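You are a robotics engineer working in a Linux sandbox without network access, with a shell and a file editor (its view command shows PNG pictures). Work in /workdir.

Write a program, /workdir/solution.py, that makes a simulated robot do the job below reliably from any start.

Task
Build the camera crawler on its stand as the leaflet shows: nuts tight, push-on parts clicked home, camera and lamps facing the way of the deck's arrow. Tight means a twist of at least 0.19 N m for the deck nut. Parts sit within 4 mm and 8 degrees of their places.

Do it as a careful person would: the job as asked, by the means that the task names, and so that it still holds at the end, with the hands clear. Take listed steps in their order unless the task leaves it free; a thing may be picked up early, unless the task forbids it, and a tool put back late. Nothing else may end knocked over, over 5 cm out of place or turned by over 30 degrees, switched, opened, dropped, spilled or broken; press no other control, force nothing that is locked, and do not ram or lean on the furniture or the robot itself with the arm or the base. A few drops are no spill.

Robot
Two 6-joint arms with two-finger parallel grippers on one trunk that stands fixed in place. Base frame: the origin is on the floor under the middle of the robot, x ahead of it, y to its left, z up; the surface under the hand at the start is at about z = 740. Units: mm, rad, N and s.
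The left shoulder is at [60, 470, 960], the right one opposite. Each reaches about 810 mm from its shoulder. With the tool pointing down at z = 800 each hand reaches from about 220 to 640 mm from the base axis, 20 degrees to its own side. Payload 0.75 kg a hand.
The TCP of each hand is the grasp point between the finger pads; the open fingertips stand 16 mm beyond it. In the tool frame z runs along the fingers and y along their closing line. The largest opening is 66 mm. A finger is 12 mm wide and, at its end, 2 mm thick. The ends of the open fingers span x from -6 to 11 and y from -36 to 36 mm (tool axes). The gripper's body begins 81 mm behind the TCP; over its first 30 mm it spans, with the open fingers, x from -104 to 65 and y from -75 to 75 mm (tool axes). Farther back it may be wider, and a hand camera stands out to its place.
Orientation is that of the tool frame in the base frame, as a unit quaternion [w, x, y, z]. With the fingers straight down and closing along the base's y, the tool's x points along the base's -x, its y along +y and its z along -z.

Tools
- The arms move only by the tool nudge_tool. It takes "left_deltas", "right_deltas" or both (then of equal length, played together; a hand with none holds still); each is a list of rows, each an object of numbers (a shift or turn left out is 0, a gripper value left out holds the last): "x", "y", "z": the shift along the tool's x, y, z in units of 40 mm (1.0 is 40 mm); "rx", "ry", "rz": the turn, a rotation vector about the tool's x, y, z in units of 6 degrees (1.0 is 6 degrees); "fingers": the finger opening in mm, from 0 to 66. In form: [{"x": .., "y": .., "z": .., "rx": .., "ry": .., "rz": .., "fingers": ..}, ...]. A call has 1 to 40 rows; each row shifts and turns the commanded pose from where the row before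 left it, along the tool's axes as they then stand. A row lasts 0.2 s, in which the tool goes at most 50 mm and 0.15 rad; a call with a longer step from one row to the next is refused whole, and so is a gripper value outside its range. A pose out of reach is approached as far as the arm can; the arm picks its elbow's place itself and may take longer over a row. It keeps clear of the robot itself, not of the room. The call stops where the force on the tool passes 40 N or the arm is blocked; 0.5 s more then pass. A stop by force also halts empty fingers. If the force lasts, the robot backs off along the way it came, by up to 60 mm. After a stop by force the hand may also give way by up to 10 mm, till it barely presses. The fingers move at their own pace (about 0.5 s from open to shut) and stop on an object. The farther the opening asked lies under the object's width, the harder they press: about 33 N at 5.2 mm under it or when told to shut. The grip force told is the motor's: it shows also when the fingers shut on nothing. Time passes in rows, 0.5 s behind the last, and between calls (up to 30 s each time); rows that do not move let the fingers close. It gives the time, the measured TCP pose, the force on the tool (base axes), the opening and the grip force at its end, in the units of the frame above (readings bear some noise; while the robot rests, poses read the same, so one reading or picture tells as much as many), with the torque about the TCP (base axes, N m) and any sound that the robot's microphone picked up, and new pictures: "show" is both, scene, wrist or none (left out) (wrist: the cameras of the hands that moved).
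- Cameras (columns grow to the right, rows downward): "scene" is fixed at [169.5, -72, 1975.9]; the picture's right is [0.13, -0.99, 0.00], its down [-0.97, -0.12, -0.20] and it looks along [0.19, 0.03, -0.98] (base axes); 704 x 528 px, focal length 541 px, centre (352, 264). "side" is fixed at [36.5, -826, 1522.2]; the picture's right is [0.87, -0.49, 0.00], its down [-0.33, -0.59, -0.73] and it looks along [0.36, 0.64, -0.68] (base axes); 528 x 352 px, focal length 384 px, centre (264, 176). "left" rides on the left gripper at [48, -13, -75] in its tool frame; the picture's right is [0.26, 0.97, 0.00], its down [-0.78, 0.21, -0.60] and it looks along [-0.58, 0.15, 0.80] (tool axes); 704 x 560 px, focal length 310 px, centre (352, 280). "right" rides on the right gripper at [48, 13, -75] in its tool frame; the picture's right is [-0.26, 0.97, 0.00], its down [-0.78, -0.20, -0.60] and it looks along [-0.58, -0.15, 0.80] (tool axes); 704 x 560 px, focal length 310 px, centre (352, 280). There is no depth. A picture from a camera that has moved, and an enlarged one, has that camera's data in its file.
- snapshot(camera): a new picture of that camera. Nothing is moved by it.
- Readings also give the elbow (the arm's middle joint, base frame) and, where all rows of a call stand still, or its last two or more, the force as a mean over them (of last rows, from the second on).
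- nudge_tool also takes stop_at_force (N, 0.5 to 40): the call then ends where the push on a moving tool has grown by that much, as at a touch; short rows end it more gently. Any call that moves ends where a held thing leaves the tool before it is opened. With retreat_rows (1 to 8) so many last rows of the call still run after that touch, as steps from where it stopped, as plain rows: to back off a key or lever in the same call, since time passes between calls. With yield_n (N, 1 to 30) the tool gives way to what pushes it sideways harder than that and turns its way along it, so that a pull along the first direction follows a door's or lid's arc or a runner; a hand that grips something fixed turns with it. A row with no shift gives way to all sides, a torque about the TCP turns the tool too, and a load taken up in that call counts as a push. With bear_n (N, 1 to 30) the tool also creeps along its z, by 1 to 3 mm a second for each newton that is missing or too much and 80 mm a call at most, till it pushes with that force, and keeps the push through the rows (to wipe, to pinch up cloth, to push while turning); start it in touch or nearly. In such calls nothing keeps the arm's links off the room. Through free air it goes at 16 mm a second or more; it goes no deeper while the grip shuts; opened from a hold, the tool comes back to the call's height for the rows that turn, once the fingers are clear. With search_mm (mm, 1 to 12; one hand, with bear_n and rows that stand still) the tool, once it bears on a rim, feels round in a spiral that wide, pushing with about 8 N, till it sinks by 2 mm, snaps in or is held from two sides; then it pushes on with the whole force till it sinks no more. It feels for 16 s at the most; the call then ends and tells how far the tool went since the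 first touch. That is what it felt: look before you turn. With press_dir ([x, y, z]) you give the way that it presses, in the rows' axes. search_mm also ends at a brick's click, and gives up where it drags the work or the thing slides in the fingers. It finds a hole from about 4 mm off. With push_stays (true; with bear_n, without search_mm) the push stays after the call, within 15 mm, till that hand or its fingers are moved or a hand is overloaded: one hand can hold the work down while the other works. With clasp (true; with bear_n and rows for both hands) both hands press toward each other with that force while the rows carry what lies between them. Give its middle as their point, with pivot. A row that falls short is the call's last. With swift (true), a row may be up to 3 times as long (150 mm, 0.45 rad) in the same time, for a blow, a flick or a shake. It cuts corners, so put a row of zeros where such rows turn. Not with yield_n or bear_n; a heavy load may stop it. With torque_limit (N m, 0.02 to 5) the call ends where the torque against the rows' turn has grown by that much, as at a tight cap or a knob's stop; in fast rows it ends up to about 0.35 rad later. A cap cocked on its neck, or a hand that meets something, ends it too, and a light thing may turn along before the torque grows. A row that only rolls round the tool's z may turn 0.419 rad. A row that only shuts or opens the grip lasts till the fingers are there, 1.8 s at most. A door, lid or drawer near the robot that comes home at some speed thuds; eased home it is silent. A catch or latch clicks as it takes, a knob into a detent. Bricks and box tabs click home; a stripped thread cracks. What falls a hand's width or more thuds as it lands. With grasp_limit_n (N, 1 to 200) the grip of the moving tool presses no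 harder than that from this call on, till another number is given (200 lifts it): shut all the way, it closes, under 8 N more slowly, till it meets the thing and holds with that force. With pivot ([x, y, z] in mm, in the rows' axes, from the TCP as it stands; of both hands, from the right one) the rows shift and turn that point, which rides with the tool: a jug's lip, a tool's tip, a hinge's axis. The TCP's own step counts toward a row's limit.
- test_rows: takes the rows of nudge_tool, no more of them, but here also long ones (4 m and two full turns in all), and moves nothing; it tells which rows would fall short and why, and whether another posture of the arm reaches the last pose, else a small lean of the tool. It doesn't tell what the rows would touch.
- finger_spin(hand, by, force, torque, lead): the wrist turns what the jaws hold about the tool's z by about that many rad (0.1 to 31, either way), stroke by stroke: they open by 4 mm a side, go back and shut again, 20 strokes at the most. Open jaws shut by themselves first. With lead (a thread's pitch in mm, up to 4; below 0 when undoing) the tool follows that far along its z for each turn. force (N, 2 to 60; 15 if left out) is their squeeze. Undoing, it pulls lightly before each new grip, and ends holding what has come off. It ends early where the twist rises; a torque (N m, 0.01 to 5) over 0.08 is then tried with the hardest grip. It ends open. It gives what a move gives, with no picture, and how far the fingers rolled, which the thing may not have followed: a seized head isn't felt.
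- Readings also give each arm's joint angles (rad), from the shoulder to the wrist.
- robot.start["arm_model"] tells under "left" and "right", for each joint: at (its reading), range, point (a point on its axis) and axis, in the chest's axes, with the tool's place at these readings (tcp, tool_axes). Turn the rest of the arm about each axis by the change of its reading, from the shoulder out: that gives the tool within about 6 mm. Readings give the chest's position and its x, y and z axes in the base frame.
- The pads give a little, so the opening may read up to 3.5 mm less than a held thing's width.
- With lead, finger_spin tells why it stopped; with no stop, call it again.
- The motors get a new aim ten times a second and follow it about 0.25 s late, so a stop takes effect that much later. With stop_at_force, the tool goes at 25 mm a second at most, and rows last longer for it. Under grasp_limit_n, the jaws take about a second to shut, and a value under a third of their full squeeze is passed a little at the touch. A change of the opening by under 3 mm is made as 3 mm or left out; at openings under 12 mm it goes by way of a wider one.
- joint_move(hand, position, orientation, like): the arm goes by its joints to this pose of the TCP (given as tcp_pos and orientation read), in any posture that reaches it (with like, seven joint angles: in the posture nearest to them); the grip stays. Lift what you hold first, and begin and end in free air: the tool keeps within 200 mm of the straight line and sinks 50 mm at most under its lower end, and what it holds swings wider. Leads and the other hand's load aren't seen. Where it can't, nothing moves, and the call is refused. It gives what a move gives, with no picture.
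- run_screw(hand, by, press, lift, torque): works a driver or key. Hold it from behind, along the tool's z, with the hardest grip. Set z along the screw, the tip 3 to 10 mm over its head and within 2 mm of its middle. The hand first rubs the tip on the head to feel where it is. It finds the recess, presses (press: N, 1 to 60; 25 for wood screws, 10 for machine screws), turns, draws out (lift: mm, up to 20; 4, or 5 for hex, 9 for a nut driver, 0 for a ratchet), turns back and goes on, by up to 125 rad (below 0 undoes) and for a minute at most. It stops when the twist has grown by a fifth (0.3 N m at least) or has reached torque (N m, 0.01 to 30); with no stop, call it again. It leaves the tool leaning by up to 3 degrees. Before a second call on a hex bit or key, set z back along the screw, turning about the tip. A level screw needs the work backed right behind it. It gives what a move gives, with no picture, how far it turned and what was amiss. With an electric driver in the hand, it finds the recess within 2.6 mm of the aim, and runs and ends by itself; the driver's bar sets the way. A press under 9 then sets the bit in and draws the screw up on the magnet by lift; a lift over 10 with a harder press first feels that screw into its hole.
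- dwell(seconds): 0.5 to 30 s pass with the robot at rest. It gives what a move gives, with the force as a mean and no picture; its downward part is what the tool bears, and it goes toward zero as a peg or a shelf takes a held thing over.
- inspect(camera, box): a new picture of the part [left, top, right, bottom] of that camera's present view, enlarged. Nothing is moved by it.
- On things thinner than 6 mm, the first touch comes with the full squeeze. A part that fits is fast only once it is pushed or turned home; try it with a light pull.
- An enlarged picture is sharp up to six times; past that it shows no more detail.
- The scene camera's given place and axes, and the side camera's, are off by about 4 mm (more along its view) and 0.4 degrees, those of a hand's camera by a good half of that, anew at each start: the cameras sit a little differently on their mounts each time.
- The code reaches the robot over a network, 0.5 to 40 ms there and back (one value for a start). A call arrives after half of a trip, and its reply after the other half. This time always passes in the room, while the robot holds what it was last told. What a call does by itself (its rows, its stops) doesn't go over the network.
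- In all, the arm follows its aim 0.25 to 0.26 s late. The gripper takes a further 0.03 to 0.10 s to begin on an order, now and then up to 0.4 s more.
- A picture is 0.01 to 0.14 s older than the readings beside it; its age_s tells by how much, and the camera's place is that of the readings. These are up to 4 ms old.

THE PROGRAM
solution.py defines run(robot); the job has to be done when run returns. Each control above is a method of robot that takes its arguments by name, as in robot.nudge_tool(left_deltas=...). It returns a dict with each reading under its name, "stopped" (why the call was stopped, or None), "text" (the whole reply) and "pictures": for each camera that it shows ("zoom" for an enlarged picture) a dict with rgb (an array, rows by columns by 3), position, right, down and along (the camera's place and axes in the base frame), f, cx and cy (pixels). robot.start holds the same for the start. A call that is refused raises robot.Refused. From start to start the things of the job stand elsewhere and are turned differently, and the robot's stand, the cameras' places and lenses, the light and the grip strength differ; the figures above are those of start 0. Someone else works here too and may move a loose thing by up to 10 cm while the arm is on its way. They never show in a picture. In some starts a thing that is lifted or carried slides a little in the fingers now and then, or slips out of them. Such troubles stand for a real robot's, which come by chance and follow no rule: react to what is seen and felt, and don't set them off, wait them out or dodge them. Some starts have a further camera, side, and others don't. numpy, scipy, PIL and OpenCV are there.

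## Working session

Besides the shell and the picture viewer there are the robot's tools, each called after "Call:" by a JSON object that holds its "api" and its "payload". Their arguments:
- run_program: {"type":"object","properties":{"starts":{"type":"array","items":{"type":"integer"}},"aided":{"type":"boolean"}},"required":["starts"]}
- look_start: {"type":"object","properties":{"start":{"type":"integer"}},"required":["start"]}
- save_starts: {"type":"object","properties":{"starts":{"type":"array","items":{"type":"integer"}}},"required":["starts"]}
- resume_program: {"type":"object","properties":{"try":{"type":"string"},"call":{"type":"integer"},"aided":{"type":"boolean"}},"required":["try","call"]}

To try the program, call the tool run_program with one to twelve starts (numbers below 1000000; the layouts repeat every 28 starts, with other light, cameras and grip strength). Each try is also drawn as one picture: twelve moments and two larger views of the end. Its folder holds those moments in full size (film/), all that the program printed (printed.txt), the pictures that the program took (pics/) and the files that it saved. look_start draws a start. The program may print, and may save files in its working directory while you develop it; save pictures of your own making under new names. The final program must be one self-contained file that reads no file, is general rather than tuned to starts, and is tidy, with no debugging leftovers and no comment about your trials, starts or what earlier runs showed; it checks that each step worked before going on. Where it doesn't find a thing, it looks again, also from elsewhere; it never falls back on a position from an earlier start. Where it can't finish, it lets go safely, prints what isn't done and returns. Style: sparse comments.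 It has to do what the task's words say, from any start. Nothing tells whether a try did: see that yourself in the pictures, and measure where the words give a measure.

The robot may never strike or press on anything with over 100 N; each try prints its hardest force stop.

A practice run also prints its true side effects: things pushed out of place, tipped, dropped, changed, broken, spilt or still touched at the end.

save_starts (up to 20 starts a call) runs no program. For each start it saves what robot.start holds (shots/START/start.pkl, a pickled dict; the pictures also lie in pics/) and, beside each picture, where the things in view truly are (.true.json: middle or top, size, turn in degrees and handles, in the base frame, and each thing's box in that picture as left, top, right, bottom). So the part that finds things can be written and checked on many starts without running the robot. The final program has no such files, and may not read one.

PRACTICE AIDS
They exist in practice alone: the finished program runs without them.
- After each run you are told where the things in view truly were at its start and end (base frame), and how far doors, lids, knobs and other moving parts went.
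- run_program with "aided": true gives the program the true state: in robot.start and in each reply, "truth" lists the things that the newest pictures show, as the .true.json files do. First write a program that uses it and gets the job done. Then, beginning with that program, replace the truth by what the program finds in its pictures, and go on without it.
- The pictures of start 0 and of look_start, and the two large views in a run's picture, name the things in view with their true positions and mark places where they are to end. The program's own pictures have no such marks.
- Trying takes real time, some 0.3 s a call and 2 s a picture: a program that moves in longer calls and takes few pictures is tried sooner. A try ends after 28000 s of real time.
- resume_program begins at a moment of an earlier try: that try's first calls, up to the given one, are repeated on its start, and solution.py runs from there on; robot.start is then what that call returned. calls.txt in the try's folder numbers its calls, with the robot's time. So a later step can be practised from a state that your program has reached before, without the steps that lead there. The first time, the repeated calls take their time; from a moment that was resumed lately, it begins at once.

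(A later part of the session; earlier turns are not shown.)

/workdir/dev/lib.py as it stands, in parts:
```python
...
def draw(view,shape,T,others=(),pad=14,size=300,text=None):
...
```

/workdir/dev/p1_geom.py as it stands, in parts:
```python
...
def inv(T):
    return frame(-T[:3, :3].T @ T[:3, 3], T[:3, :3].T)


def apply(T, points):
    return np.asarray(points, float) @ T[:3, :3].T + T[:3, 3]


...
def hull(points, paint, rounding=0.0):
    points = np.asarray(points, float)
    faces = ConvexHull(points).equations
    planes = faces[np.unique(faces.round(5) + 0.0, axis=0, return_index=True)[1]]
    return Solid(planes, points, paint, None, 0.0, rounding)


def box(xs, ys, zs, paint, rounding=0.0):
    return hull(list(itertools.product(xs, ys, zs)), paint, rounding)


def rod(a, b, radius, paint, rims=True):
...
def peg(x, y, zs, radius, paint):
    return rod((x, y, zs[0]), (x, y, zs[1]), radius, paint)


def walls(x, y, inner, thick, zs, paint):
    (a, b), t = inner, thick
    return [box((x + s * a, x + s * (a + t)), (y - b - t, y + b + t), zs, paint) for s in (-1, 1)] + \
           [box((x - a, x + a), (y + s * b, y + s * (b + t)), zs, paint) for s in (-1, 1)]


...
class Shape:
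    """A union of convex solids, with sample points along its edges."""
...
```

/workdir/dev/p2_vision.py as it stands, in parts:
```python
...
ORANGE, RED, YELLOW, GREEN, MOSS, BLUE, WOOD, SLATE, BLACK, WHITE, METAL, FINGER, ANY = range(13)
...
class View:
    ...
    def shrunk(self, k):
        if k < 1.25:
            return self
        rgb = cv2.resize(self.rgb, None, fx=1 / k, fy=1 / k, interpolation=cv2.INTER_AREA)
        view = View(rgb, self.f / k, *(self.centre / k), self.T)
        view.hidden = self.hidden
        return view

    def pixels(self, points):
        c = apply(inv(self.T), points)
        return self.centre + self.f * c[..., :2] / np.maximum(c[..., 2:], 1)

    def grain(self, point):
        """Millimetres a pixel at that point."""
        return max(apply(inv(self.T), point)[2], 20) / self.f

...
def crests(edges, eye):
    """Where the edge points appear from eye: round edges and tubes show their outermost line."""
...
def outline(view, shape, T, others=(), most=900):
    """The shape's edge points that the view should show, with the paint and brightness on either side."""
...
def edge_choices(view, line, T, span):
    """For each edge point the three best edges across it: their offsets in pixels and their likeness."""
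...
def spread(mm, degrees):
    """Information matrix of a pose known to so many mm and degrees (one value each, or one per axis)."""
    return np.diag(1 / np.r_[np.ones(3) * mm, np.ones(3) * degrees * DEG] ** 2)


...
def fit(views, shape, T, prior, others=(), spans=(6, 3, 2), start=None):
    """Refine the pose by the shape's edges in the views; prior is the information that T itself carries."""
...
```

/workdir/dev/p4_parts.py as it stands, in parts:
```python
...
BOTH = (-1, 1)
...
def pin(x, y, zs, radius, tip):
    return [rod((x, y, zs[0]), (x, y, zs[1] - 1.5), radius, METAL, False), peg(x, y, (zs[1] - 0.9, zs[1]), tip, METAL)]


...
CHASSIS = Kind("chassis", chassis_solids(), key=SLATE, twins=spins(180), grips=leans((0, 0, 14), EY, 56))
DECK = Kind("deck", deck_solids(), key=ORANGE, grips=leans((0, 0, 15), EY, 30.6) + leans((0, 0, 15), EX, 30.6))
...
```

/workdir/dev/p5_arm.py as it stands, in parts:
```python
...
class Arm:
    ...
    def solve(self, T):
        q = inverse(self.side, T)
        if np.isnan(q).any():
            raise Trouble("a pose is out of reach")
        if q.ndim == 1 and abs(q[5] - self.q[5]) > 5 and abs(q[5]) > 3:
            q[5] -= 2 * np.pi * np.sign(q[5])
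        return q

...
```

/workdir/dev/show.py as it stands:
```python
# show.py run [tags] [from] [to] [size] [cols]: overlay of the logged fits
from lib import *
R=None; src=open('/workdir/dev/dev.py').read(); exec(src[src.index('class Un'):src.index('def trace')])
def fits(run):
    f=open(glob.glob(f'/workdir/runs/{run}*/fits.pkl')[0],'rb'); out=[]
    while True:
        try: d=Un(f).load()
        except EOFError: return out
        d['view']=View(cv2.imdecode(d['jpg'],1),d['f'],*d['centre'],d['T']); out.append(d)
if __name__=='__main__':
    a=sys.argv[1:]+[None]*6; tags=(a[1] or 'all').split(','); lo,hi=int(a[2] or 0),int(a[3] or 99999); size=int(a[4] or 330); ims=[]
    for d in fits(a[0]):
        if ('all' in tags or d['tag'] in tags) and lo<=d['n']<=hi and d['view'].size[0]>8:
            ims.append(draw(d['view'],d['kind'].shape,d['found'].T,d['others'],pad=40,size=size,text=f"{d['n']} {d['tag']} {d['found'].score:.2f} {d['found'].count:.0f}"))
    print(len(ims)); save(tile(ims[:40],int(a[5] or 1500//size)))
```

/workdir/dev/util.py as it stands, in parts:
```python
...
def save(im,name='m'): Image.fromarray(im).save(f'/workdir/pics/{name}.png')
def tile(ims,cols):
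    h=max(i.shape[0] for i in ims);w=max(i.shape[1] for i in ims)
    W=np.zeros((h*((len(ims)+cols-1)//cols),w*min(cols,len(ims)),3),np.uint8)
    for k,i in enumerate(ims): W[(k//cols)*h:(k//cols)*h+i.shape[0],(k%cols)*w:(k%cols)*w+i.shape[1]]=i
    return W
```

View /workdir/pics/m.png

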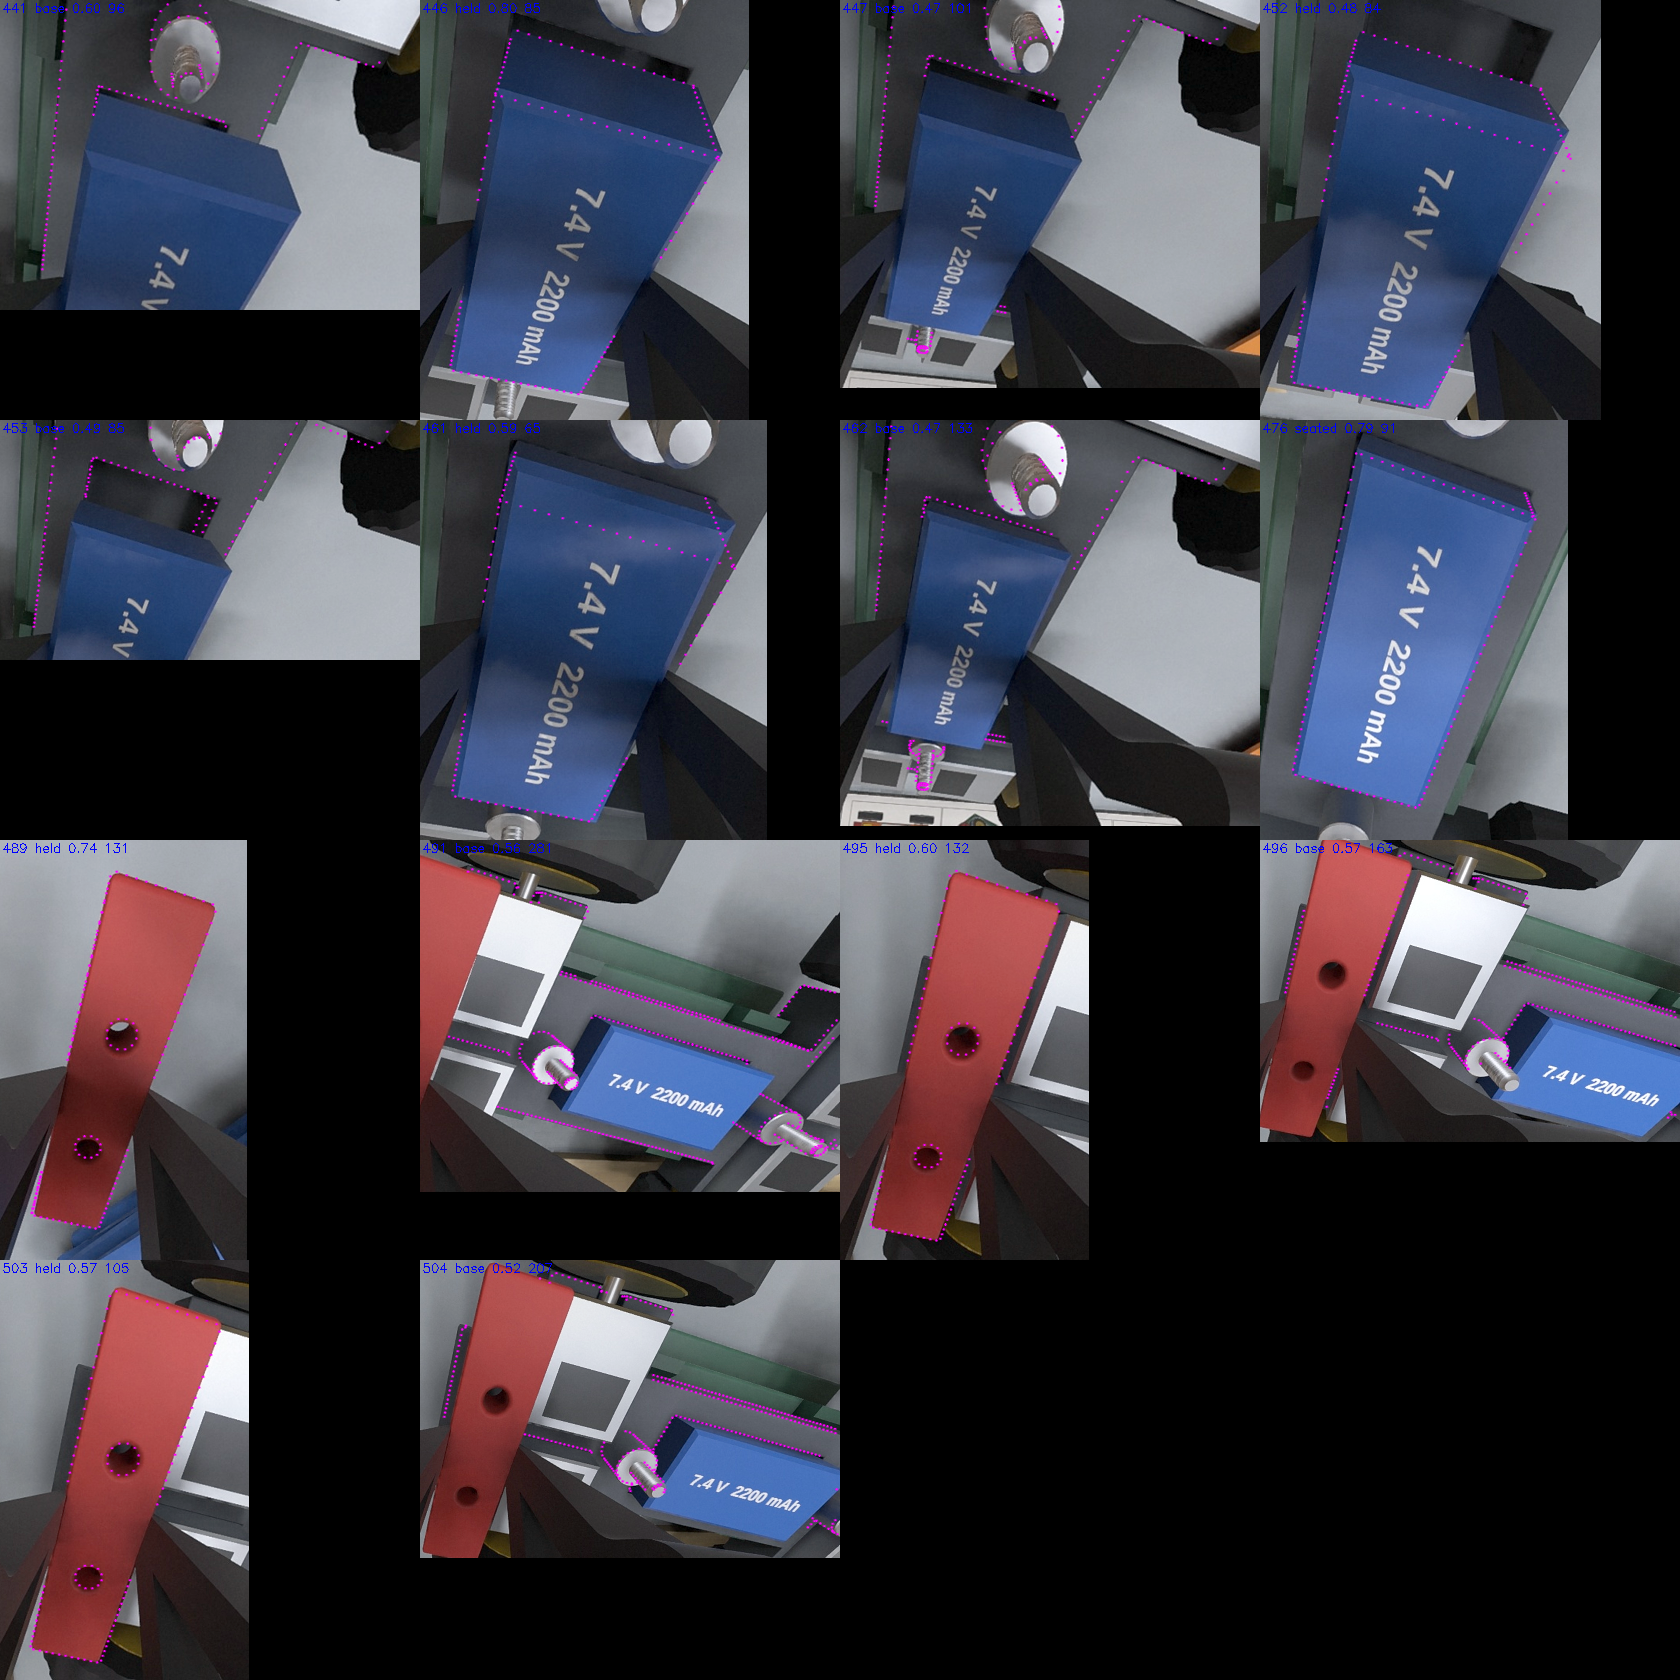

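```bash
cd /workdir/dev; cat p2_vision.py; sed -n 110,221p p1_geom.py
```

```text
# ---------------------------------------------------------------- pictures

ORANGE, RED, YELLOW, GREEN, MOSS, BLUE, WOOD, SLATE, BLACK, WHITE, METAL, FINGER, ANY = range(13)
COLOURS = np.array([(215, 125, 68), (165, 47, 45), (200, 158, 40), (72, 145, 88), (75, 110, 95), (80, 112, 190),
                    (180, 158, 120), (72, 74, 81), (38, 38, 40), (210, 209, 207), (150, 151, 157), (25, 25, 25),
                    (140, 140, 140)], np.float32)
TABLE_GREY = np.array([150, 155, 162], np.float32)
TOLERANCE = np.array([0.3, 0.36, 0.28, 0.26, 0.2, 0.3, 0.2, 0.22, 0.26, 0.2, 0.4, 0.3, 9], np.float32)
TINT = np.array([[0.707, -0.707, 0], [0.408, 0.408, -0.816]], np.float32).T


def tint(rgb):
    return rgb @ TINT / (rgb.mean(-1, keepdims=True) + 12)


TINTS = tint(COLOURS)


class View:
    """A picture with its camera; T is the camera's pose (x right, y down, z along)."""

    def __init__(self, rgb, f, cx, cy, T):
        self.rgb, self.f, self.centre, self.T = rgb, f, np.array([cx, cy]), T
        self.size, self.hidden = np.array(rgb.shape[1::-1]), []

    @classmethod
    def of(cls, picture, gains=1.0):
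        u, _, vt = np.linalg.svd(np.array([picture[k] for k in ("right", "down", "along")], float).T)
        return cls(picture["rgb"], picture["f"], picture["cx"], picture["cy"], frame(picture["position"], u @ vt)).tinted(gains)

    def tinted(self, gains):
        self.rgb = np.clip(self.rgb * np.float32(gains) + 0.5, 0, 255).astype(np.uint8)
        self.__dict__.pop("smooth", None)
        return self

    @cached_property
    def smooth(self):
        return cv2.GaussianBlur(cv2.cvtColor(self.rgb, cv2.COLOR_RGB2RGBA).astype(np.float32), (0, 0), 0.7)

    def cut(self, point, mm):
        """The part of the view within so many mm of that point."""
        uv, r = self.pixels(point), mm / self.grain(point)
        lo = np.clip(uv - r, 0, self.size - 8).astype(int)
        hi = np.clip(uv + r, lo + 8, self.size).astype(int)
        return View(self.rgb[lo[1]:hi[1], lo[0]:hi[0]], self.f, *(self.centre - lo), self.T)

    def rays(self, uv):
        uv = np.asarray(uv, float)
        return np.concatenate([(uv - self.centre) / self.f, np.ones_like(uv[..., :1])], -1)

    def render(self, things):
        """The paint that each pixel shows of these (shape, pose) pairs."""
        paints = np.full(self.rgb.shape[:2], ANY)
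        depths = np.full(paints.shape, np.inf)
        for shape, T in things:
            uv = self.pixels(apply(T, shape.corners.reshape(-1, 3)))
            (u0, v0), (u1, v1) = (np.clip(a, 0, self.size).astype(int) for a in (uv.min(0), uv.max(0) + 1))
            v, u = np.mgrid[v0:v1, u0:u1].reshape(2, -1)
            depth, paint, _ = shape.cast(inv(self.T) @ T, self.rays(np.c_[u, v] + 0.5))
            k = depth < depths[v, u]
            depths[v[k], u[k]], paints[v[k], u[k]] = depth[k], paint[k]
        return paints

    def shrunk(self, k):
        if k < 1.25:
            return self
        rgb = cv2.resize(self.rgb, None, fx=1 / k, fy=1 / k, interpolation=cv2.INTER_AREA)
        view = View(rgb, self.f / k, *(self.centre / k), self.T)
        view.hidden = self.hidden
        return view

    def pixels(self, points):
        c = apply(inv(self.T), points)
        return self.centre + self.f * c[..., :2] / np.maximum(c[..., 2:], 1)

    def grain(self, point):
        """Millimetres a pixel at that point."""
        return max(apply(inv(self.T), point)[2], 20) / self.f

    def shows(self, point, margin=0):
        uv = self.pixels(point)
        return ((uv > margin) & (uv < self.size - margin)).all(-1)

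    def on_level(self, uv, z):
        d = self.rays(uv) @ self.T[:3, :3].T
        return self.T[:3, 3] + d * (z - self.T[2, 3]) / d[..., 2:]

    def sample(self, uv):
        flat = (uv - 0.5).astype(np.float32).reshape(len(uv), -1, 2)
        out = cv2.remap(self.smooth, flat, None, cv2.INTER_LINEAR, borderMode=cv2.BORDER_REPLICATE)
        return out[..., :3].reshape(*uv.shape[:-1], 3)


def cast(things, eye, rays):
    """Depth, paint and normal of the nearest of (shape, pose) pairs along each ray of a camera at eye."""
    depth, paint, normal = np.full(len(rays), 1e4), np.full(len(rays), ANY), np.tile(eye[2, :3], (len(rays), 1))
    if len(rays):
        lo, hi, back = rays.min(0)[:2], rays.max(0)[:2], inv(eye)
        for shape, T in things:
            T = back @ T
            c = apply(T, shape.middle)
            if c[2] > 1.5 * shape.reach:
                uv = c[:2] / c[2]
                if norm(uv - np.clip(uv, lo, hi)) > shape.reach * (1 + norm(uv)) / (c[2] - shape.reach):
                    continue
            d, p, n = shape.cast(T, rays)
            k = d < depth
            depth[k], paint[k], normal[k] = d[k], p[k], n[k]
    return depth, paint, normal


Outline = namedtuple("Outline", "points across paints shades weight")


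def crests(edges, eye):
    """Where the edge points appear from eye: round edges and tubes show their outermost line."""
    sight = unit(eye - edges[:, :3])
    side = unit(np.cross(edges[:, 3:6], sight))
    n1, n2, rounding, radius = edges[:, 6:9], edges[:, 9:12], edges[:, 12:13], edges[:, 13:]
    facing = 1 * ((n1 * sight).sum(1) > 0) + ((n2 * sight).sum(1) > 0)
    facing[radius[:, 0] != 0] = 1
    out = np.where(radius != 0, side * np.sign(radius), unit(n1 + n2))
    sharp = edges[:, :3] + side * radius
    crest = np.where((facing == 1)[:, None], side * np.sign((side * out).sum(1))[:, None], out)
    return sharp + rounding * (crest - n1 - n2), sharp + 0.06 * out, side, facing, np.abs((edges[:, 3:6] * sight).sum(1))


def outline(view, shape, T, others=(), most=900):
    """The shape's edge points that the view should show, with the paint and brightness on either side."""
    C = inv(view.T) @ T
    points, outside, side, facing, lean = crests(shape.edges, inv(C)[:3, 3])
    c = apply(C, outside)
    k = np.flatnonzero((facing > 0) & (c[:, 2] > 15) & (lean < 0.97) & view.shows(apply(T, points), 4))
    k = k[np.unique(np.linspace(0, len(k) - 1, min(len(k), 2 * most)).astype(int))] if len(k) else k
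    things = [(shape, T), *others]
    k = k[cast(things, view.T, c[k] / c[k, 2:])[0] > c[k, 2] - 0.8]
    across = unit((side[k] @ C[:3, :3].T)[:, :2])
    rays, step = c[k] / c[k, 2:], np.c_[across, np.zeros(len(k))] * 1.3 / view.f
    depth, paints, normals = (a.reshape(2, len(k), *a.shape[1:]) for a in cast(things, view.T, np.r_[rays - step, rays + step]))
    glancing = np.abs((normals * unit(rays)).sum(-1)) < 0.25
    paints = np.where(glancing & (paints == BLUE), ANY, paints)
    crease = (normals[0] * normals[1]).sum(1) < 0.85
    jump = np.abs(depth[0] - depth[1]) > 4 + 8 * c[k, 2] / view.f
    weight = np.where(paints[0] != paints[1], 1.0, np.where(crease, 0.6, 0.3 * jump))
    weight *= np.where((facing[k] == 2) & (shape.edges[k, 12] > 0), 0.4, 1) * (paints != FINGER).all(0)
    weight *= np.sqrt(1 - lean[k] ** 2)
    shades = COLOURS.mean(1)[paints] * (0.68 + 0.32 * normals @ view.T[2, :3])
    keep = weight > 0
    return Outline(points[k][keep], across[keep], paints.T[keep], shades.T[keep], weight[keep])


def likeness(line, a, b):
    """From 0 to 1: how much the colours a and b, on the two sides of each edge point, look like that edge."""
    la, lb = a.mean(-1), b.mean(-1)
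    ta, tb = tint(a), tint(b)
    step = (lb - la) / (0.5 * (la + lb) + 20)
    contrast = np.sqrt(step ** 2 + 2 * ((tb - ta) ** 2).sum(-1))
    score = contrast ** 2 / (contrast ** 2 + 0.1 ** 2)

    def match(t, paint):
        own = TINTS[paint][:, None]
        own = own * np.clip((t * own).sum(-1) / ((own * own).sum(-1) + 1e-6), 0.75, 1)[..., None]
        return np.exp(-0.5 * (((t - own) ** 2).sum(-1) / TOLERANCE[paint][:, None] ** 2) ** 2)

    pa, pb = line.paints.T
    for own, other, t in ((pa, pb, ta), (pb, pa, tb)):
        score *= 0.06 + 0.94 * match(t, own)
        score *= 1 - 0.85 * ((own != other) & (other <= BLUE))[:, None] * match(t, other) * (1 - match(t, own) * (own != ANY)[:, None])
    expected = np.log(line.shades[:, 1] / line.shades[:, 0])
    shiny, vivid = (line.paints == METAL).any(1), (line.paints <= BLUE).any(1) & (pa != pb)
    sure = np.clip((np.abs(expected) - np.where(shiny | vivid, 0.8, 0.2)) * 3, 0, 0.9)
    return score * (1 - sure[:, None] * (step * np.sign(expected)[:, None] < 0)), contrast


def edge_choices(view, line, T, span):
    """For each edge point the three best edges across it: their offsets in pixels and their likeness."""
    uv = view.pixels(apply(T, line.points))
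    t = np.arange(-span - 2, span + 3.0)
    along = line.across[:, ::-1] * (1, -1)
    at = uv[:, None] + t[:, None] * line.across[:, None]
    strip = sum(view.sample(at + s * along[:, None]) for s in (-1.2, 0, 1.2)) / 3
    slope = np.linalg.norm(strip[:, 2:] - strip[:, :-2], axis=2)
    left, mid, right = slope[:, :-2], slope[:, 1:-1], slope[:, 2:]
    score = likeness(line, strip[:, :-4], strip[:, 4:])[0] * ((mid >= left) & (mid > right))
    offset = t[2:-2] + np.clip(0.5 * (left - right) / np.minimum(left - 2 * mid + right, -1e-6), -0.5, 0.5)
    best = np.argsort(-score, axis=1)[:, :3]
    return (uv * line.across).sum(1)[:, None] + np.take_along_axis(offset, best, 1), np.take_along_axis(score, best, 1)


def best_shift(view, line, T, span):
    """The shift in pixels at which the outline fits best, and how well."""
    k = np.unique(np.linspace(0, len(line.weight) - 1, 160).astype(int))
    line = Outline(*(a[k] for a in line))
    steps = np.array([s for s in itertools.product(range(-span, span + 1), repeat=2) if norm(s) <= span + 0.5], float)
    at = view.pixels(apply(T, line.points))[:, None] + steps
    score = line.weight @ likeness(line, *(view.sample(at + s * line.across[:, None]) for s in (-1.1, 1.1)))[0]
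    score /= line.weight.sum()
    best = np.argmax(score * (1 - 0.15 * (steps ** 2).sum(1) / span ** 2))
    return steps[best], float(score[best])


def spread(mm, degrees):
    """Information matrix of a pose known to so many mm and degrees (one value each, or one per axis)."""
    return np.diag(1 / np.r_[np.ones(3) * mm, np.ones(3) * degrees * DEG] ** 2)


Fit = namedtuple("Fit", "T score count info")


def fit(views, shape, T, prior, others=(), spans=(6, 3, 2), start=None):
    """Refine the pose by the shape's edges in the views; prior is the information that T itself carries."""
    guess, T = T, T if start is None else start
    score, count, info = 0.0, 0.0, prior
    for span in spans:
        seen = []
        for view in views:
            line = outline(view, shape, T, others(view) if callable(others) else others)
            if len(line.weight) > 3:
                seen.append((view, line, *edge_choices(view, line, T, span)))
        if not seen:
            return Fit(T, 0.0, 0.0, prior)
        for width in np.geomspace(span * 0.7, max(span * 0.25, 0.6), 4):
            info, pull, hits, count = prior.copy(), prior @ gap(T, guess), 0.0, 0.0
            for view, line, places, scores in seen:
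                world = apply(T, line.points)
                c = apply(inv(view.T), world)
                misses = places - (view.pixels(world) * line.across).sum(1)[:, None]
                odds = scores * np.exp(-0.5 * (misses / width) ** 2)
                pick = odds.argmax(1)[:, None]
                miss, w = np.take_along_axis(misses, pick, 1)[:, 0], odds.max(1) * line.weight
                g = np.c_[line.across, -(line.across * c[:, :2]).sum(1) / c[:, 2]] * view.f / c[:, 2:] @ view.T[:3, :3].T
                J = np.c_[g, np.cross(world - T[:3, 3], g)]
                trust = w / (1 + len(w) / 150) / (width ** 2 + (0.25 / view.grain(T[:3, 3])) ** 2)
                info += J.T @ (J * trust[:, None])
                pull += J.T @ (miss * trust)
                slack = max(1.0, 0.5 / view.grain(T[:3, 3]))
                hits += line.weight @ (scores * np.exp(-0.5 * (misses / slack) ** 2)).max(1)
                count += line.weight.sum()
            T = moved(T, np.linalg.solve(info, pull))
            score = hits / count
    return Fit(T, float(score), float(count), info)


def seek(view, shape, T, prior, others, mm, turns=(0,), depths=(0,)):
    """Like fit, from a guess that may be so many mm off; turns and depths are further guesses along the line of sight."""
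    middle = apply(T, shape.middle)
    view = view.cut(middle, 1.5 * shape.reach + 2 * mm + 10)
    fine, sight = view.grain(middle), unit(middle - view.T[:3, 3])
    rough = view.shrunk(mm / 11 / fine)
    grain, best = rough.grain(middle), Fit(T, 0.0, 0.0, prior)
    for degrees, depth in itertools.product(turns, depths):
        start = frame(middle + sight * depth, rot(sight * degrees * DEG)) @ shift(*-middle) @ T
        line = outline(rough, shape, start, others)
        if len(line.weight) > 7:
            step = best_shift(rough, line, start, int(np.ceil(mm / grain)))[0]
            start = moved(start, np.r_[rough.T[:3, :2] @ step * grain, 0, 0, 0])
            best = max(best, fit([rough], shape, T, prior, others, (4, 3), start), key=lambda f: f.score)
    while best.count and grain > 1.2 * fine:
        grain = max(grain / 2.5, fine)
        best = fit([view.shrunk(grain / fine)], shape, T, prior, others, (5, 3), best.T)
    return best


def white_balance(view):
    """Gains that give the table its usual grey."""
    x, y = np.mgrid[330:680:5, -450:700:5].reshape(2, -1)
    points = np.c_[x, y, np.full(len(x), TABLE)]
    points = points[view.shows(points, 3)]
    if len(points) < 200:
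        return np.ones(3)
    rgb = view.sample(view.pixels(points))
    rgb = rgb[np.linalg.norm(tint(rgb) - tint(TABLE_GREY), axis=1) < 0.17]
    if len(rgb) < 100:
        return np.ones(3)
    level = rgb.mean(1)
    return TABLE_GREY / np.median(rgb[level > 0.6 * np.percentile(level, 85)], axis=0)


def mosaic(whole, tiles):
    """One large view made of enlarged pictures from the same camera."""
    k = tiles[0].f / whole.f
    rgb = cv2.resize(whole.rgb, None, fx=k, fy=k, interpolation=cv2.INTER_LINEAR)
    for tile in tiles:
        a = tiles[0].f / tile.f
        M = np.c_[np.eye(2) * a, k * whole.centre - 0.5 - a * (tile.centre - 0.5)]
        where = cv2.warpAffine(np.full(tile.rgb.shape[:2], 255, np.uint8), M, rgb.shape[1::-1]) == 255
        part = cv2.warpAffine(tile.rgb, M, rgb.shape[1::-1], flags=cv2.INTER_CUBIC, borderMode=cv2.BORDER_REPLICATE)[where]
        rgb[where] = np.clip(part * (rgb[where].mean(0) / part.mean(0)), 0, 255)
    return View(rgb, whole.f * k, *(whole.centre * k), whole.T)

def peg(x, y, zs, radius, paint):
    return rod((x, y, zs[0]), (x, y, zs[1]), radius, paint)


def walls(x, y, inner, thick, zs, paint):
    (a, b), t = inner, thick
    return [box((x + s * a, x + s * (a + t)), (y - b - t, y + b + t), zs, paint) for s in (-1, 1)] + \
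           [box((x - a, x + a), (y + s * b, y + s * (b + t)), zs, paint) for s in (-1, 1)]


def solid_edges(s, pitch):
    """Rows of point, tangent, two face normals, rounding and radius along the solid's edges."""
    def along(a, b, n1, n2, rounding, radius):
        t = (np.arange(n := max(2, round(norm(b - a) / pitch)))[:, None] + 0.5) / n
        return np.c_[a + t * (b - a), np.tile(np.r_[unit(b - a), n1, n2, rounding, radius], (n, 1))]

    rows = []
    if s.axis is None:
        on = np.abs(s.corners @ s.planes[:, :3].T + s.planes[:, 3]) < 1e-4
        for i, j in itertools.combinations(range(len(s.corners)), 2):
            faces = np.flatnonzero(on[i] & on[j])
            if len(faces) == 2 and norm(s.corners[i] - s.corners[j]) > 1:
                rows.append(along(s.corners[i], s.corners[j], *s.planes[faces, :3], s.rounding, 0))
        return np.vstack(rows)
    a, b = s.axis
    w = unit(b - a)
    if norm(b - a) > 1:
        rows += [along(a, b, w, w, 0, side * s.radius) for side in (-1, 1)]
    if not s.rounding:
        n = max(12, round(2 * np.pi * s.radius / pitch))
        u, t = unit(s.corners[2] - s.corners[0]), np.arange(n)[:, None] * 2 * np.pi / n
        out = np.cos(t) * u + np.sin(t) * np.cross(w, u)
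        for c, cap in ((a, -w), (b, w)):
            rows.append(np.c_[c + s.radius * out, np.cross(w, out), out, np.tile(np.r_[cap, 0, 0], (n, 1))])
    return np.vstack(rows)


class Shape:
    """A union of convex solids, with sample points along its edges."""

    def __init__(self, solids, pitch=2.0):
        self.solids = solids
        self.planes = np.zeros((len(solids), max(len(s.planes) for s in solids), 4))
        self.planes[:, :, 3] = -1e6
        for i, s in enumerate(solids):
            self.planes[i, :len(s.planes)] = s.planes
        self.lo = np.array([s.corners.min(0) for s in solids])
        self.hi = np.array([s.corners.max(0) for s in solids])
        pick = np.array(list(itertools.product((0, 1), repeat=3)), bool)
        self.corners = np.where(pick, self.hi[:, None], self.lo[:, None])
        self.middle = (self.lo.min(0) + self.hi.max(0)) / 2
        self.reach = norm(self.hi.max(0) - self.middle)
        self.radius = np.array([s.radius for s in solids])
        self.base = np.array([s.axis[0] if s.axis else EZ for s in solids])
        self.axis = np.array([unit(s.axis[1] - s.axis[0]) if s.axis else EZ for s in solids])
        self.paint = np.array([s.paint for s in solids])
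        edges = np.vstack([solid_edges(s, pitch) for s in solids])
        both, first, second = (self.distance(edges[:, :3] + 0.02 * (i * edges[:, 6:9] + j * edges[:, 9:12])) > 0
                               for i, j in ((1, 1), (1, -1), (-1, 1)))
        tube = edges[:, 13] != 0
        hollow = ~tube & ~both & (first ^ second)
        edges[hollow & first, 9:12] *= -1
        edges[hollow & second, 6:9] *= -1
        edges[hollow, 12] = 0
        self.edges = edges[tube | hollow | (both & first & second)]
        lines = edges[edges[:, 13] > 0]
        across = unit(np.cross(lines[:, 3:6], (0.01, 1, 0.01))) * lines[:, 13:]
        diagonals = [np.linspace(a, b, int(norm(b - a) / 6)) for s in solids if s.axis is None
                     for a, b in itertools.combinations(s.corners, 2) if norm(b - a) > 120]
        self.skin = np.vstack([edges[~tube & both, :3], *diagonals] +
                              [lines[:, :3] + s * d for s in (-1, 1) for d in (across, np.cross(across, lines[:, 3:6]))])

    def distance(self, points):
        """A lower bound of each point's distance from the shape; below zero inside."""
        d = (np.einsum("nc,mkc->nmk", points, self.planes[:, :, :3], optimize=True) + self.planes[:, :, 3]).max(2)
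        tube = self.radius > 0
        if tube.any():
            off = np.linalg.norm(np.cross(points[:, None] - self.base[tube], self.axis[tube]), axis=2)
            d[:, tube] = np.maximum(d[:, tube], off - self.radius[tube])
        return d.min(1)

    def cast(self, T, rays):
        """Depth, paint and normal where rays (z = 1) from a camera meet the shape, which stands at T before it."""
        depth, paint, normal = np.full(len(rays), np.inf), np.full(len(rays), -1), np.zeros((len(rays), 3))
        c = apply(T, self.corners)
        uv = c[..., :2] / np.maximum(c[..., 2:], 0.5)
        lo, hi = uv.min(1), uv.max(1)
        near = (rays[:, :1] >= lo[:, 0]) & (rays[:, :1] <= hi[:, 0]) & (rays[:, 1:2] >= lo[:, 1]) & (rays[:, 1:2] <= hi[:, 1])
        i, j = np.nonzero(near & (c[..., 2].max(1) > 1))
        if not len(i):
            return depth, paint, normal
        eye, d = inv(T)[:3, 3], rays[i] @ T[:3, :3]
        slope = np.einsum("nkc,nc->nk", self.planes[j, :, :3], d) + 1e-12
        t = -(self.planes[..., :3] @ eye + self.planes[..., 3])[j] / slope
        enter = np.where(slope < 0, t, -np.inf)
        face = enter.argmax(1)
        t0, t1, n = enter.max(1), np.where(slope > 0, t, np.inf).min(1), self.planes[j, face, :3]
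        k = np.flatnonzero(self.radius[j] > 0)
        if len(k):
            w, o = self.axis[j[k]], eye - self.base[j[k]]
            o, e = o - w * (o * w).sum(1)[:, None], d[k] - w * (d[k] * w).sum(1)[:, None]
            a, b = (e * e).sum(1) + 1e-12, (o * e).sum(1)
            disc = b * b - a * ((o * o).sum(1) - self.radius[j[k]] ** 2)
            root = np.sqrt(np.abs(disc))
            first = np.where(disc > 0, (-b - root) / a, 1e9)
            n[k] = np.where((first > t0[k])[:, None], unit(o + first[:, None] * e), n[k])
            t0[k], t1[k] = np.maximum(t0[k], first), np.minimum(t1[k], (-b + root) / a)
        hit = np.flatnonzero((t0 < t1) & (t0 > 1))
        hit = hit[np.argsort(-t0[hit], kind="stable")]
        depth[i[hit]], paint[i[hit]], normal[i[hit]] = t0[hit], self.paint[j[hit]], n[hit] @ T[:3, :3].T
        return depth, paint, normal
```

```bash
cd /workdir/dev; sed -n '/^def tune/,/^def draw/p' pm.py; python3 show.py 024_start12 look,base 215 530 420 4
```

```text
def tune(n,obs,fixed=(),iters=4,sig=3.0,span=5):
    """obs: list of [view,T,prior,others]"""
    par=PAR[n]; keys=[k for k in par if k not in fixed]
    for it in range(iters):
        sh=make(n,par); dE=[]
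        for k in keys:
            e2=make(n,{**par,k:par[k]+0.004}).edges
            j=cKDTree(e2).query(sh.edges)[1]; d=(e2[j]-sh.edges)/0.004; d[np.abs(d).max(1)>3]=0; dE.append(d)
        H=np.eye(len(keys))/sig**2; b=np.zeros(len(keys)); sc=[]
        for o in obs:
            v,T,prior,others=o
            F=fit([v],sh,T,prior,others,spans=(4,2)); T=o[1]=F.T; sc.append(F.score)
            line=outline(v,sh,T,others,2500); sp=max(2,int(round(span*(1-it/iters)*min(1.5,0.5/v.grain(T[:3,3]))))+1)
            places,scores=edge_choices(v,line,T,sp); eye=inv(T)[:3,:3]@v.T[:3,3]+inv(T)[:3,3]
            P0=crests(sh.edges,eye)[0]; idx=cKDTree(P0).query(line.points)[1]
            world=apply(T,line.points); c=apply(inv(v.T),world)
            misses=places-(v.pixels(world)*line.across).sum(1)[:,None]; odds=scores*np.exp(-.5*(misses/(sp*.55))**2)
            miss=np.take_along_axis(misses,odds.argmax(1)[:,None],1)[:,0]; w=odds.max(1)*line.weight/3
            g=np.c_[line.across,-(line.across*c[:,:2]).sum(1)/c[:,2]]*v.f/c[:,2:]@v.T[:3,:3].T
            w=w/(1+(0.2/v.grain(T[:3,3]))**2)
            Jp=np.c_[g,np.cross(world-T[:3,3],g)]; gl=g@T[:3,:3]
            Js=np.stack([((crests(sh.edges[idx]+0.004*d[idx],eye)[0]-P0[idx])/0.004*gl).sum(1) for d in dE],1)
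            A=Jp.T@(Jp*w[:,None])+prior; B=Js.T@(Jp*w[:,None]); K=B@np.linalg.inv(A)
            H+=Js.T@(Js*w[:,None])-K@B.T; b+=Js.T@(w*miss)-K@(Jp.T@(w*miss))
        d=np.linalg.solve(H,b)
        for k,x in zip(keys,d): par[k]=round(par[k]+float(np.clip(x*1.3,-2,2)),2)
    sd=np.sqrt(np.diag(np.linalg.inv(H)))
    print(n,len(obs),'score',np.round(np.percentile(sc,[0,50,100]),2),' '.join(f"{k}={par[k]}"+('?' if s>.3 else '') for k,s in zip(keys,sd)))
    json.dump(PAR,open('/workdir/dev/par.json','w'))
import json,os
if os.path.exists('/workdir/dev/par.json'):
    for n,p in json.load(open('/workdir/dev/par.json')).items():
        PAR.setdefault(n,{}).update(p)
def fingers(w):
    p=NS(**PAR['blade']); out=[]
    for s in S:
        out+=[hull([(x,s*(w/2+y),z) for xs,ys,z in (((p.x0-1,p.x1+1),(-.5,1.5),p.z+1),((-27,23),(6,28),-52)) for x in xs for y in ys],FINGER),
              rod((22,s*(w/2+5),-48),(22,s*(w/2+24),-48),10.5,FINGER),box((-24,24),(s*(w/2+6),s*(w/2+28)),(-82,-52),FINGER)]
    return Shape(out,50)
def mount(st,h):
    v=View.of(st['pictures'][h]); C=inv(rpose(st,h))@v.T; v=View(v.rgb,v.f,*v.centre,C); sh=make('blade')
    F=max([fit([v],sh,np.eye(4),spread(2,0.25),spans=(8,4,2),start=coarse(v,sh,shift(z=z),5,grain=0.5)[0]) for z in (-2.5,0,2.5)],key=lambda f:f.score)
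    return inv(F.T)@C
exec(open('/workdir/dev/old/p3_kin.py').read()); exec(open('/workdir/dev/exp0.py').read())
def seek(view,shape,T,prior,others,mm,turns=(0,),depths=(0,)):
    c=apply(T,shape.middle); g=view.grain(c); G=max(mm/11,g); rough=view.shrunk(G/g); G=rough.grain(c); ray=unit(c-view.T[:3,3]); best=None
    for a in turns:
      for d in depths:
        T1=frame(c+ray*d,rot(ray*a*DEG))@shift(*-c)@T; line=outline(rough,shape,T1,others)
        if len(line.weight)<8: continue
        s,_=best_shift(rough,line,T1,int(np.ceil(mm/G)))
        F=fit([rough],shape,T,prior,others,spans=(4,3),start=moved(T1,np.r_[rough.T[:3,:2]@s*G,0,0,0]))
        if best is None or F.score>best.score: best=F
    if best is None: return Fit(T,0,0,prior)
    while G>g*1.2:
        G=max(G/2.5,g); best=fit([view.shrunk(G/g)],shape,T,prior,others,spans=(5,3),start=best.T)
    return best
PAR.setdefault('rack',dict(x=167.5,y=135,a0=32,a1=72,b0=122,b1=162,y0=-22,y1=115,z=31,sx=133,sy=-89,si=9.5,so=19,sz=27,px=-61,qx=-127,py=0,ph=4,pz=19))
def rack(p): return [box((-p.x,p.x),(-p.y,p.y),(0,9),WOOD),box((p.a0,p.a1),(p.y0,p.y1),(9,p.z),WOOD),box((p.b0,p.b1),(p.y0,p.y1),(9,p.z),WOOD),*walls(p.sx,p.sy,(p.si,p.si),p.so-p.si,(9,p.sz),WOOD)]+[box((x-p.ph,x+p.ph),(p.py-p.ph,p.py+p.ph),(9,p.pz),WOOD) for x in (p.px,p.qx)]
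28
```

```bash
cd /workdir/dev; cat > tune2.py <<'E'
from show import *
from types import SimpleNamespace as NS
def chassis(p):
    solids, wall = [box((-p.bx, p.bx), (-p.by, p.by), (0, p.bz), SLATE)], (0, p.wz)
    for i in BOTH:
        solids += [box((-p.bx, p.bx), (i * p.by, i * p.my), wall, SLATE), box((i * p.bx, i * p.x1), (-p.my, p.my), wall, SLATE),
                   box((i * p.x1, i * p.x2), (-p.y3, p.y3), wall, SLATE), box((i * p.x3, i * p.x4), (-p.y3, p.y3), wall, SLATE),
                   box((i * p.x2, i * p.x3), (-p.y1, p.y1), wall, SLATE), box((i * p.x4, i * p.x5), (-p.ly, p.ly), (0, p.lz), SLATE),
                   peg(i * p.sx, 0, (p.wz, p.pz), p.pr, METAL), rod((i * p.sx, 0, p.pz), (i * p.sx, 0, p.sz - 1.5), p.sr, METAL, False), peg(i * p.sx, 0, (p.sz - 0.9, p.sz), p.st, METAL)]
        for j in BOTH:
            side = (j * p.y2, j * p.y3)
            solids += [box((i * p.x2, i * p.x3), (j * p.y1, j * p.y2), (0, p.fz), SLATE),
                       box((i * p.x2, i * p.a1), side, wall, SLATE), box((i * p.a2, i * p.x3), side, wall, SLATE),
                       box((i * p.a1, i * p.a2), side, (0, p.az), SLATE), *pin(i * p.qx, j * p.qy, (p.lz, p.qz), p.qr, p.qt)]
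    return solids
def deck(p):
    solids = [box((-p.x, p.x), (-p.y, p.y), (0, p.z), ORANGE), *walls(0, 0, (p.mi, p.mi), p.mt, (p.z, p.mz), ORANGE),
              *walls(-p.rx, 0, (p.ra, p.rb), p.rt, (p.z, p.rz), ORANGE),
              hull([(x, y, z) for x, y in ((p.a0, p.ay), (p.a0, -p.ay), (p.a1, 0)) for z in (3, p.z + .1)], WHITE)]
    for i in BOTH:
        solids += [peg(i * p.hx, 0, (3.5, p.z + .05), p.hr, BLACK), *pin(-p.nx, i * p.ny, (p.z, p.nz), p.nr, p.nt),
                   *pin(p.bx, i * p.by, (p.z, p.bz), p.br, p.bt), *pin(-p.bx, i * p.by, (p.z, p.bz), p.br, p.bt),
                   hull([(p.lx + a * h, i * p.ly + b * h, z) for h, z in ((p.lh, p.z), (p.lh, p.l1), (p.lt, p.l2)) for a in BOTH for b in BOTH], BLACK)]
    return solids
MODELS = dict(chassis=(CHASSIS, chassis, dict(bx=35.6,by=18.1,bz=14,wz=24,my=28,x1=56,x2=60.4,x3=95.6,x4=100,x5=125,y1=4.4,y2=45.6,y3=49.5,ly=26,lz=8,sx=50,pz=43,pr=7.3,sz=61,sr=2.9,st=1.9,fz=8.3,a1=73.4,a2=82.6,az=15.2,qx=113,qy=16,qz=23.5,qr=2.9,qt=1.7), ("x5",)),
  deck=(DECK, deck, dict(x=100,y=48,z=4,mi=9.4,mt=5.9,mz=22,rx=83,ra=12.4,rb=20.4,rt=2.4,rz=10,a0=72,a1=97.3,ay=9.4,hx=50,hr=3.8,nx=86,ny=38,nz=15.5,nr=2.6,nt=1.3,bx=38,by=40,bz=15.2,br=3,bt=1.6,lx=82,ly=30,lh=4,l1=13,lt=2.7,l2=15), ("x",)))
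def tune(n, runs, iters=5, span=5):
    kind, make, par, fixed = MODELS[n]; keys = [k for k in par if k not in fixed]; mk = lambda p: Shape(make(NS(**p)), 1.0)
    obs = [[d['view'].shrunk(0.2 / d['view'].grain(d['found'].T[:3, 3])), d['found'].T, spread(6, 2), d['others']] for r, lo, hi in runs for d in fits(r) if d['kind'] is kind and lo < d['n'] < hi and d['found'].score > 0.42 and d['found'].count > 60 and d['view'].size[0] > 8 and d['view'].grain(d['found'].T[:3, 3]) < 0.9]
    for it in range(iters):
        sh = mk(par); dE = []
        for k in keys:
            e2 = mk({**par, k: par[k] + 0.004}).edges
            j = cKDTree(e2).query(sh.edges)[1]; d = (e2[j] - sh.edges) / 0.004; d[np.abs(d).max(1) > 3] = 0; dE.append(d)
        H = np.eye(len(keys)) / 9; b = np.zeros(len(keys)); sc = []
        for o in obs:
            v, T, prior, others = o
            F = fit([v], sh, T, prior, others, spans=(6, 3)); T = o[1] = F.T; sc.append(F.score)
            line = outline(v, sh, T, others, 2500); sp = max(2, int(round(span * (1 - it / iters) * min(1.8, 0.5 / v.grain(T[:3, 3])))) + 1)
            places, scores = edge_choices(v, line, T, sp); eye = inv(T)[:3, :3] @ v.T[:3, 3] + inv(T)[:3, 3]
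            P0 = crests(sh.edges, eye)[0]; idx = cKDTree(P0).query(line.points)[1]
            world = apply(T, line.points); c = apply(inv(v.T), world)
            misses = places - (v.pixels(world) * line.across).sum(1)[:, None]; odds = scores * np.exp(-.5 * (misses / (sp * .55)) ** 2)
            miss = np.take_along_axis(misses, odds.argmax(1)[:, None], 1)[:, 0]; w = odds.max(1) * line.weight / 3 / (1 + (0.2 / v.grain(T[:3, 3])) ** 2)
            g = np.c_[line.across, -(line.across * c[:, :2]).sum(1) / c[:, 2]] * v.f / c[:, 2:] @ v.T[:3, :3].T
            Jp = np.c_[g, np.cross(world - T[:3, 3], g)]; gl = g @ T[:3, :3]
            Js = np.stack([((crests(sh.edges[idx] + 0.004 * d[idx], eye)[0] - P0[idx]) / 0.004 * gl).sum(1) for d in dE], 1)
            A = Jp.T @ (Jp * w[:, None]) + prior; B = Js.T @ (Jp * w[:, None]); K = B @ np.linalg.inv(A)
            H += Js.T @ (Js * w[:, None]) - K @ B.T; b += Js.T @ (w * miss) - K @ (Jp.T @ (w * miss))
        d = np.linalg.solve(H, b)
        for k, x in zip(keys, d): par[k] = round(par[k] + float(np.clip(x * 1.3, -2, 2)), 2)
        print(it, len(obs), np.round(np.percentile(sc, [0, 50, 100]), 3))
    sd = np.sqrt(np.diag(np.linalg.inv(H)))
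    print(' '.join(f"{k}={par[k]}" + ('?' if s > .2 else '') for k, s in zip(keys, sd)))
    obs.sort(key=lambda o: o[0].grain(o[1][:3, 3]))
    save(tile([draw(o[0], sh, o[1], o[3], pad=10, size=500) for o in obs[:24:4]], 3))
if __name__ == '__main__': tune(sys.argv[1], eval(sys.argv[2]))
E
time python3 tune2.py chassis "[('024_start12',0,540),('029_start12',0,520),('023_start12',0,999),('017_start12',0,999)]"
```

```text
0 39 [0.57 0.7  0.79]
1 39 [0.55 0.78 0.86]
2 39 [0.64 0.79 0.87]
3 39 [0.63 0.79 0.86]
4 39 [0.63 0.79 0.86]
bx=35.88 by=18.25 bz=13.25 wz=25.47 my=27.91 x1=56.33 x2=60.45 x3=95.76 x4=100.05 y1=4.39 y2=45.69 y3=49.38 ly=25.85 lz=9.57 sx=50.17 pz=43.22 pr=7.39 sz=60.9 sr=2.98 st=1.93 fz=9.8 a1=73.47 a2=82.73 az=16.67 qx=113.23 qy=16.01 qz=25.06 qr=2.91 qt=2.27
real	0m29.605s
user	0m44.592s
sys	0m0.628s
```

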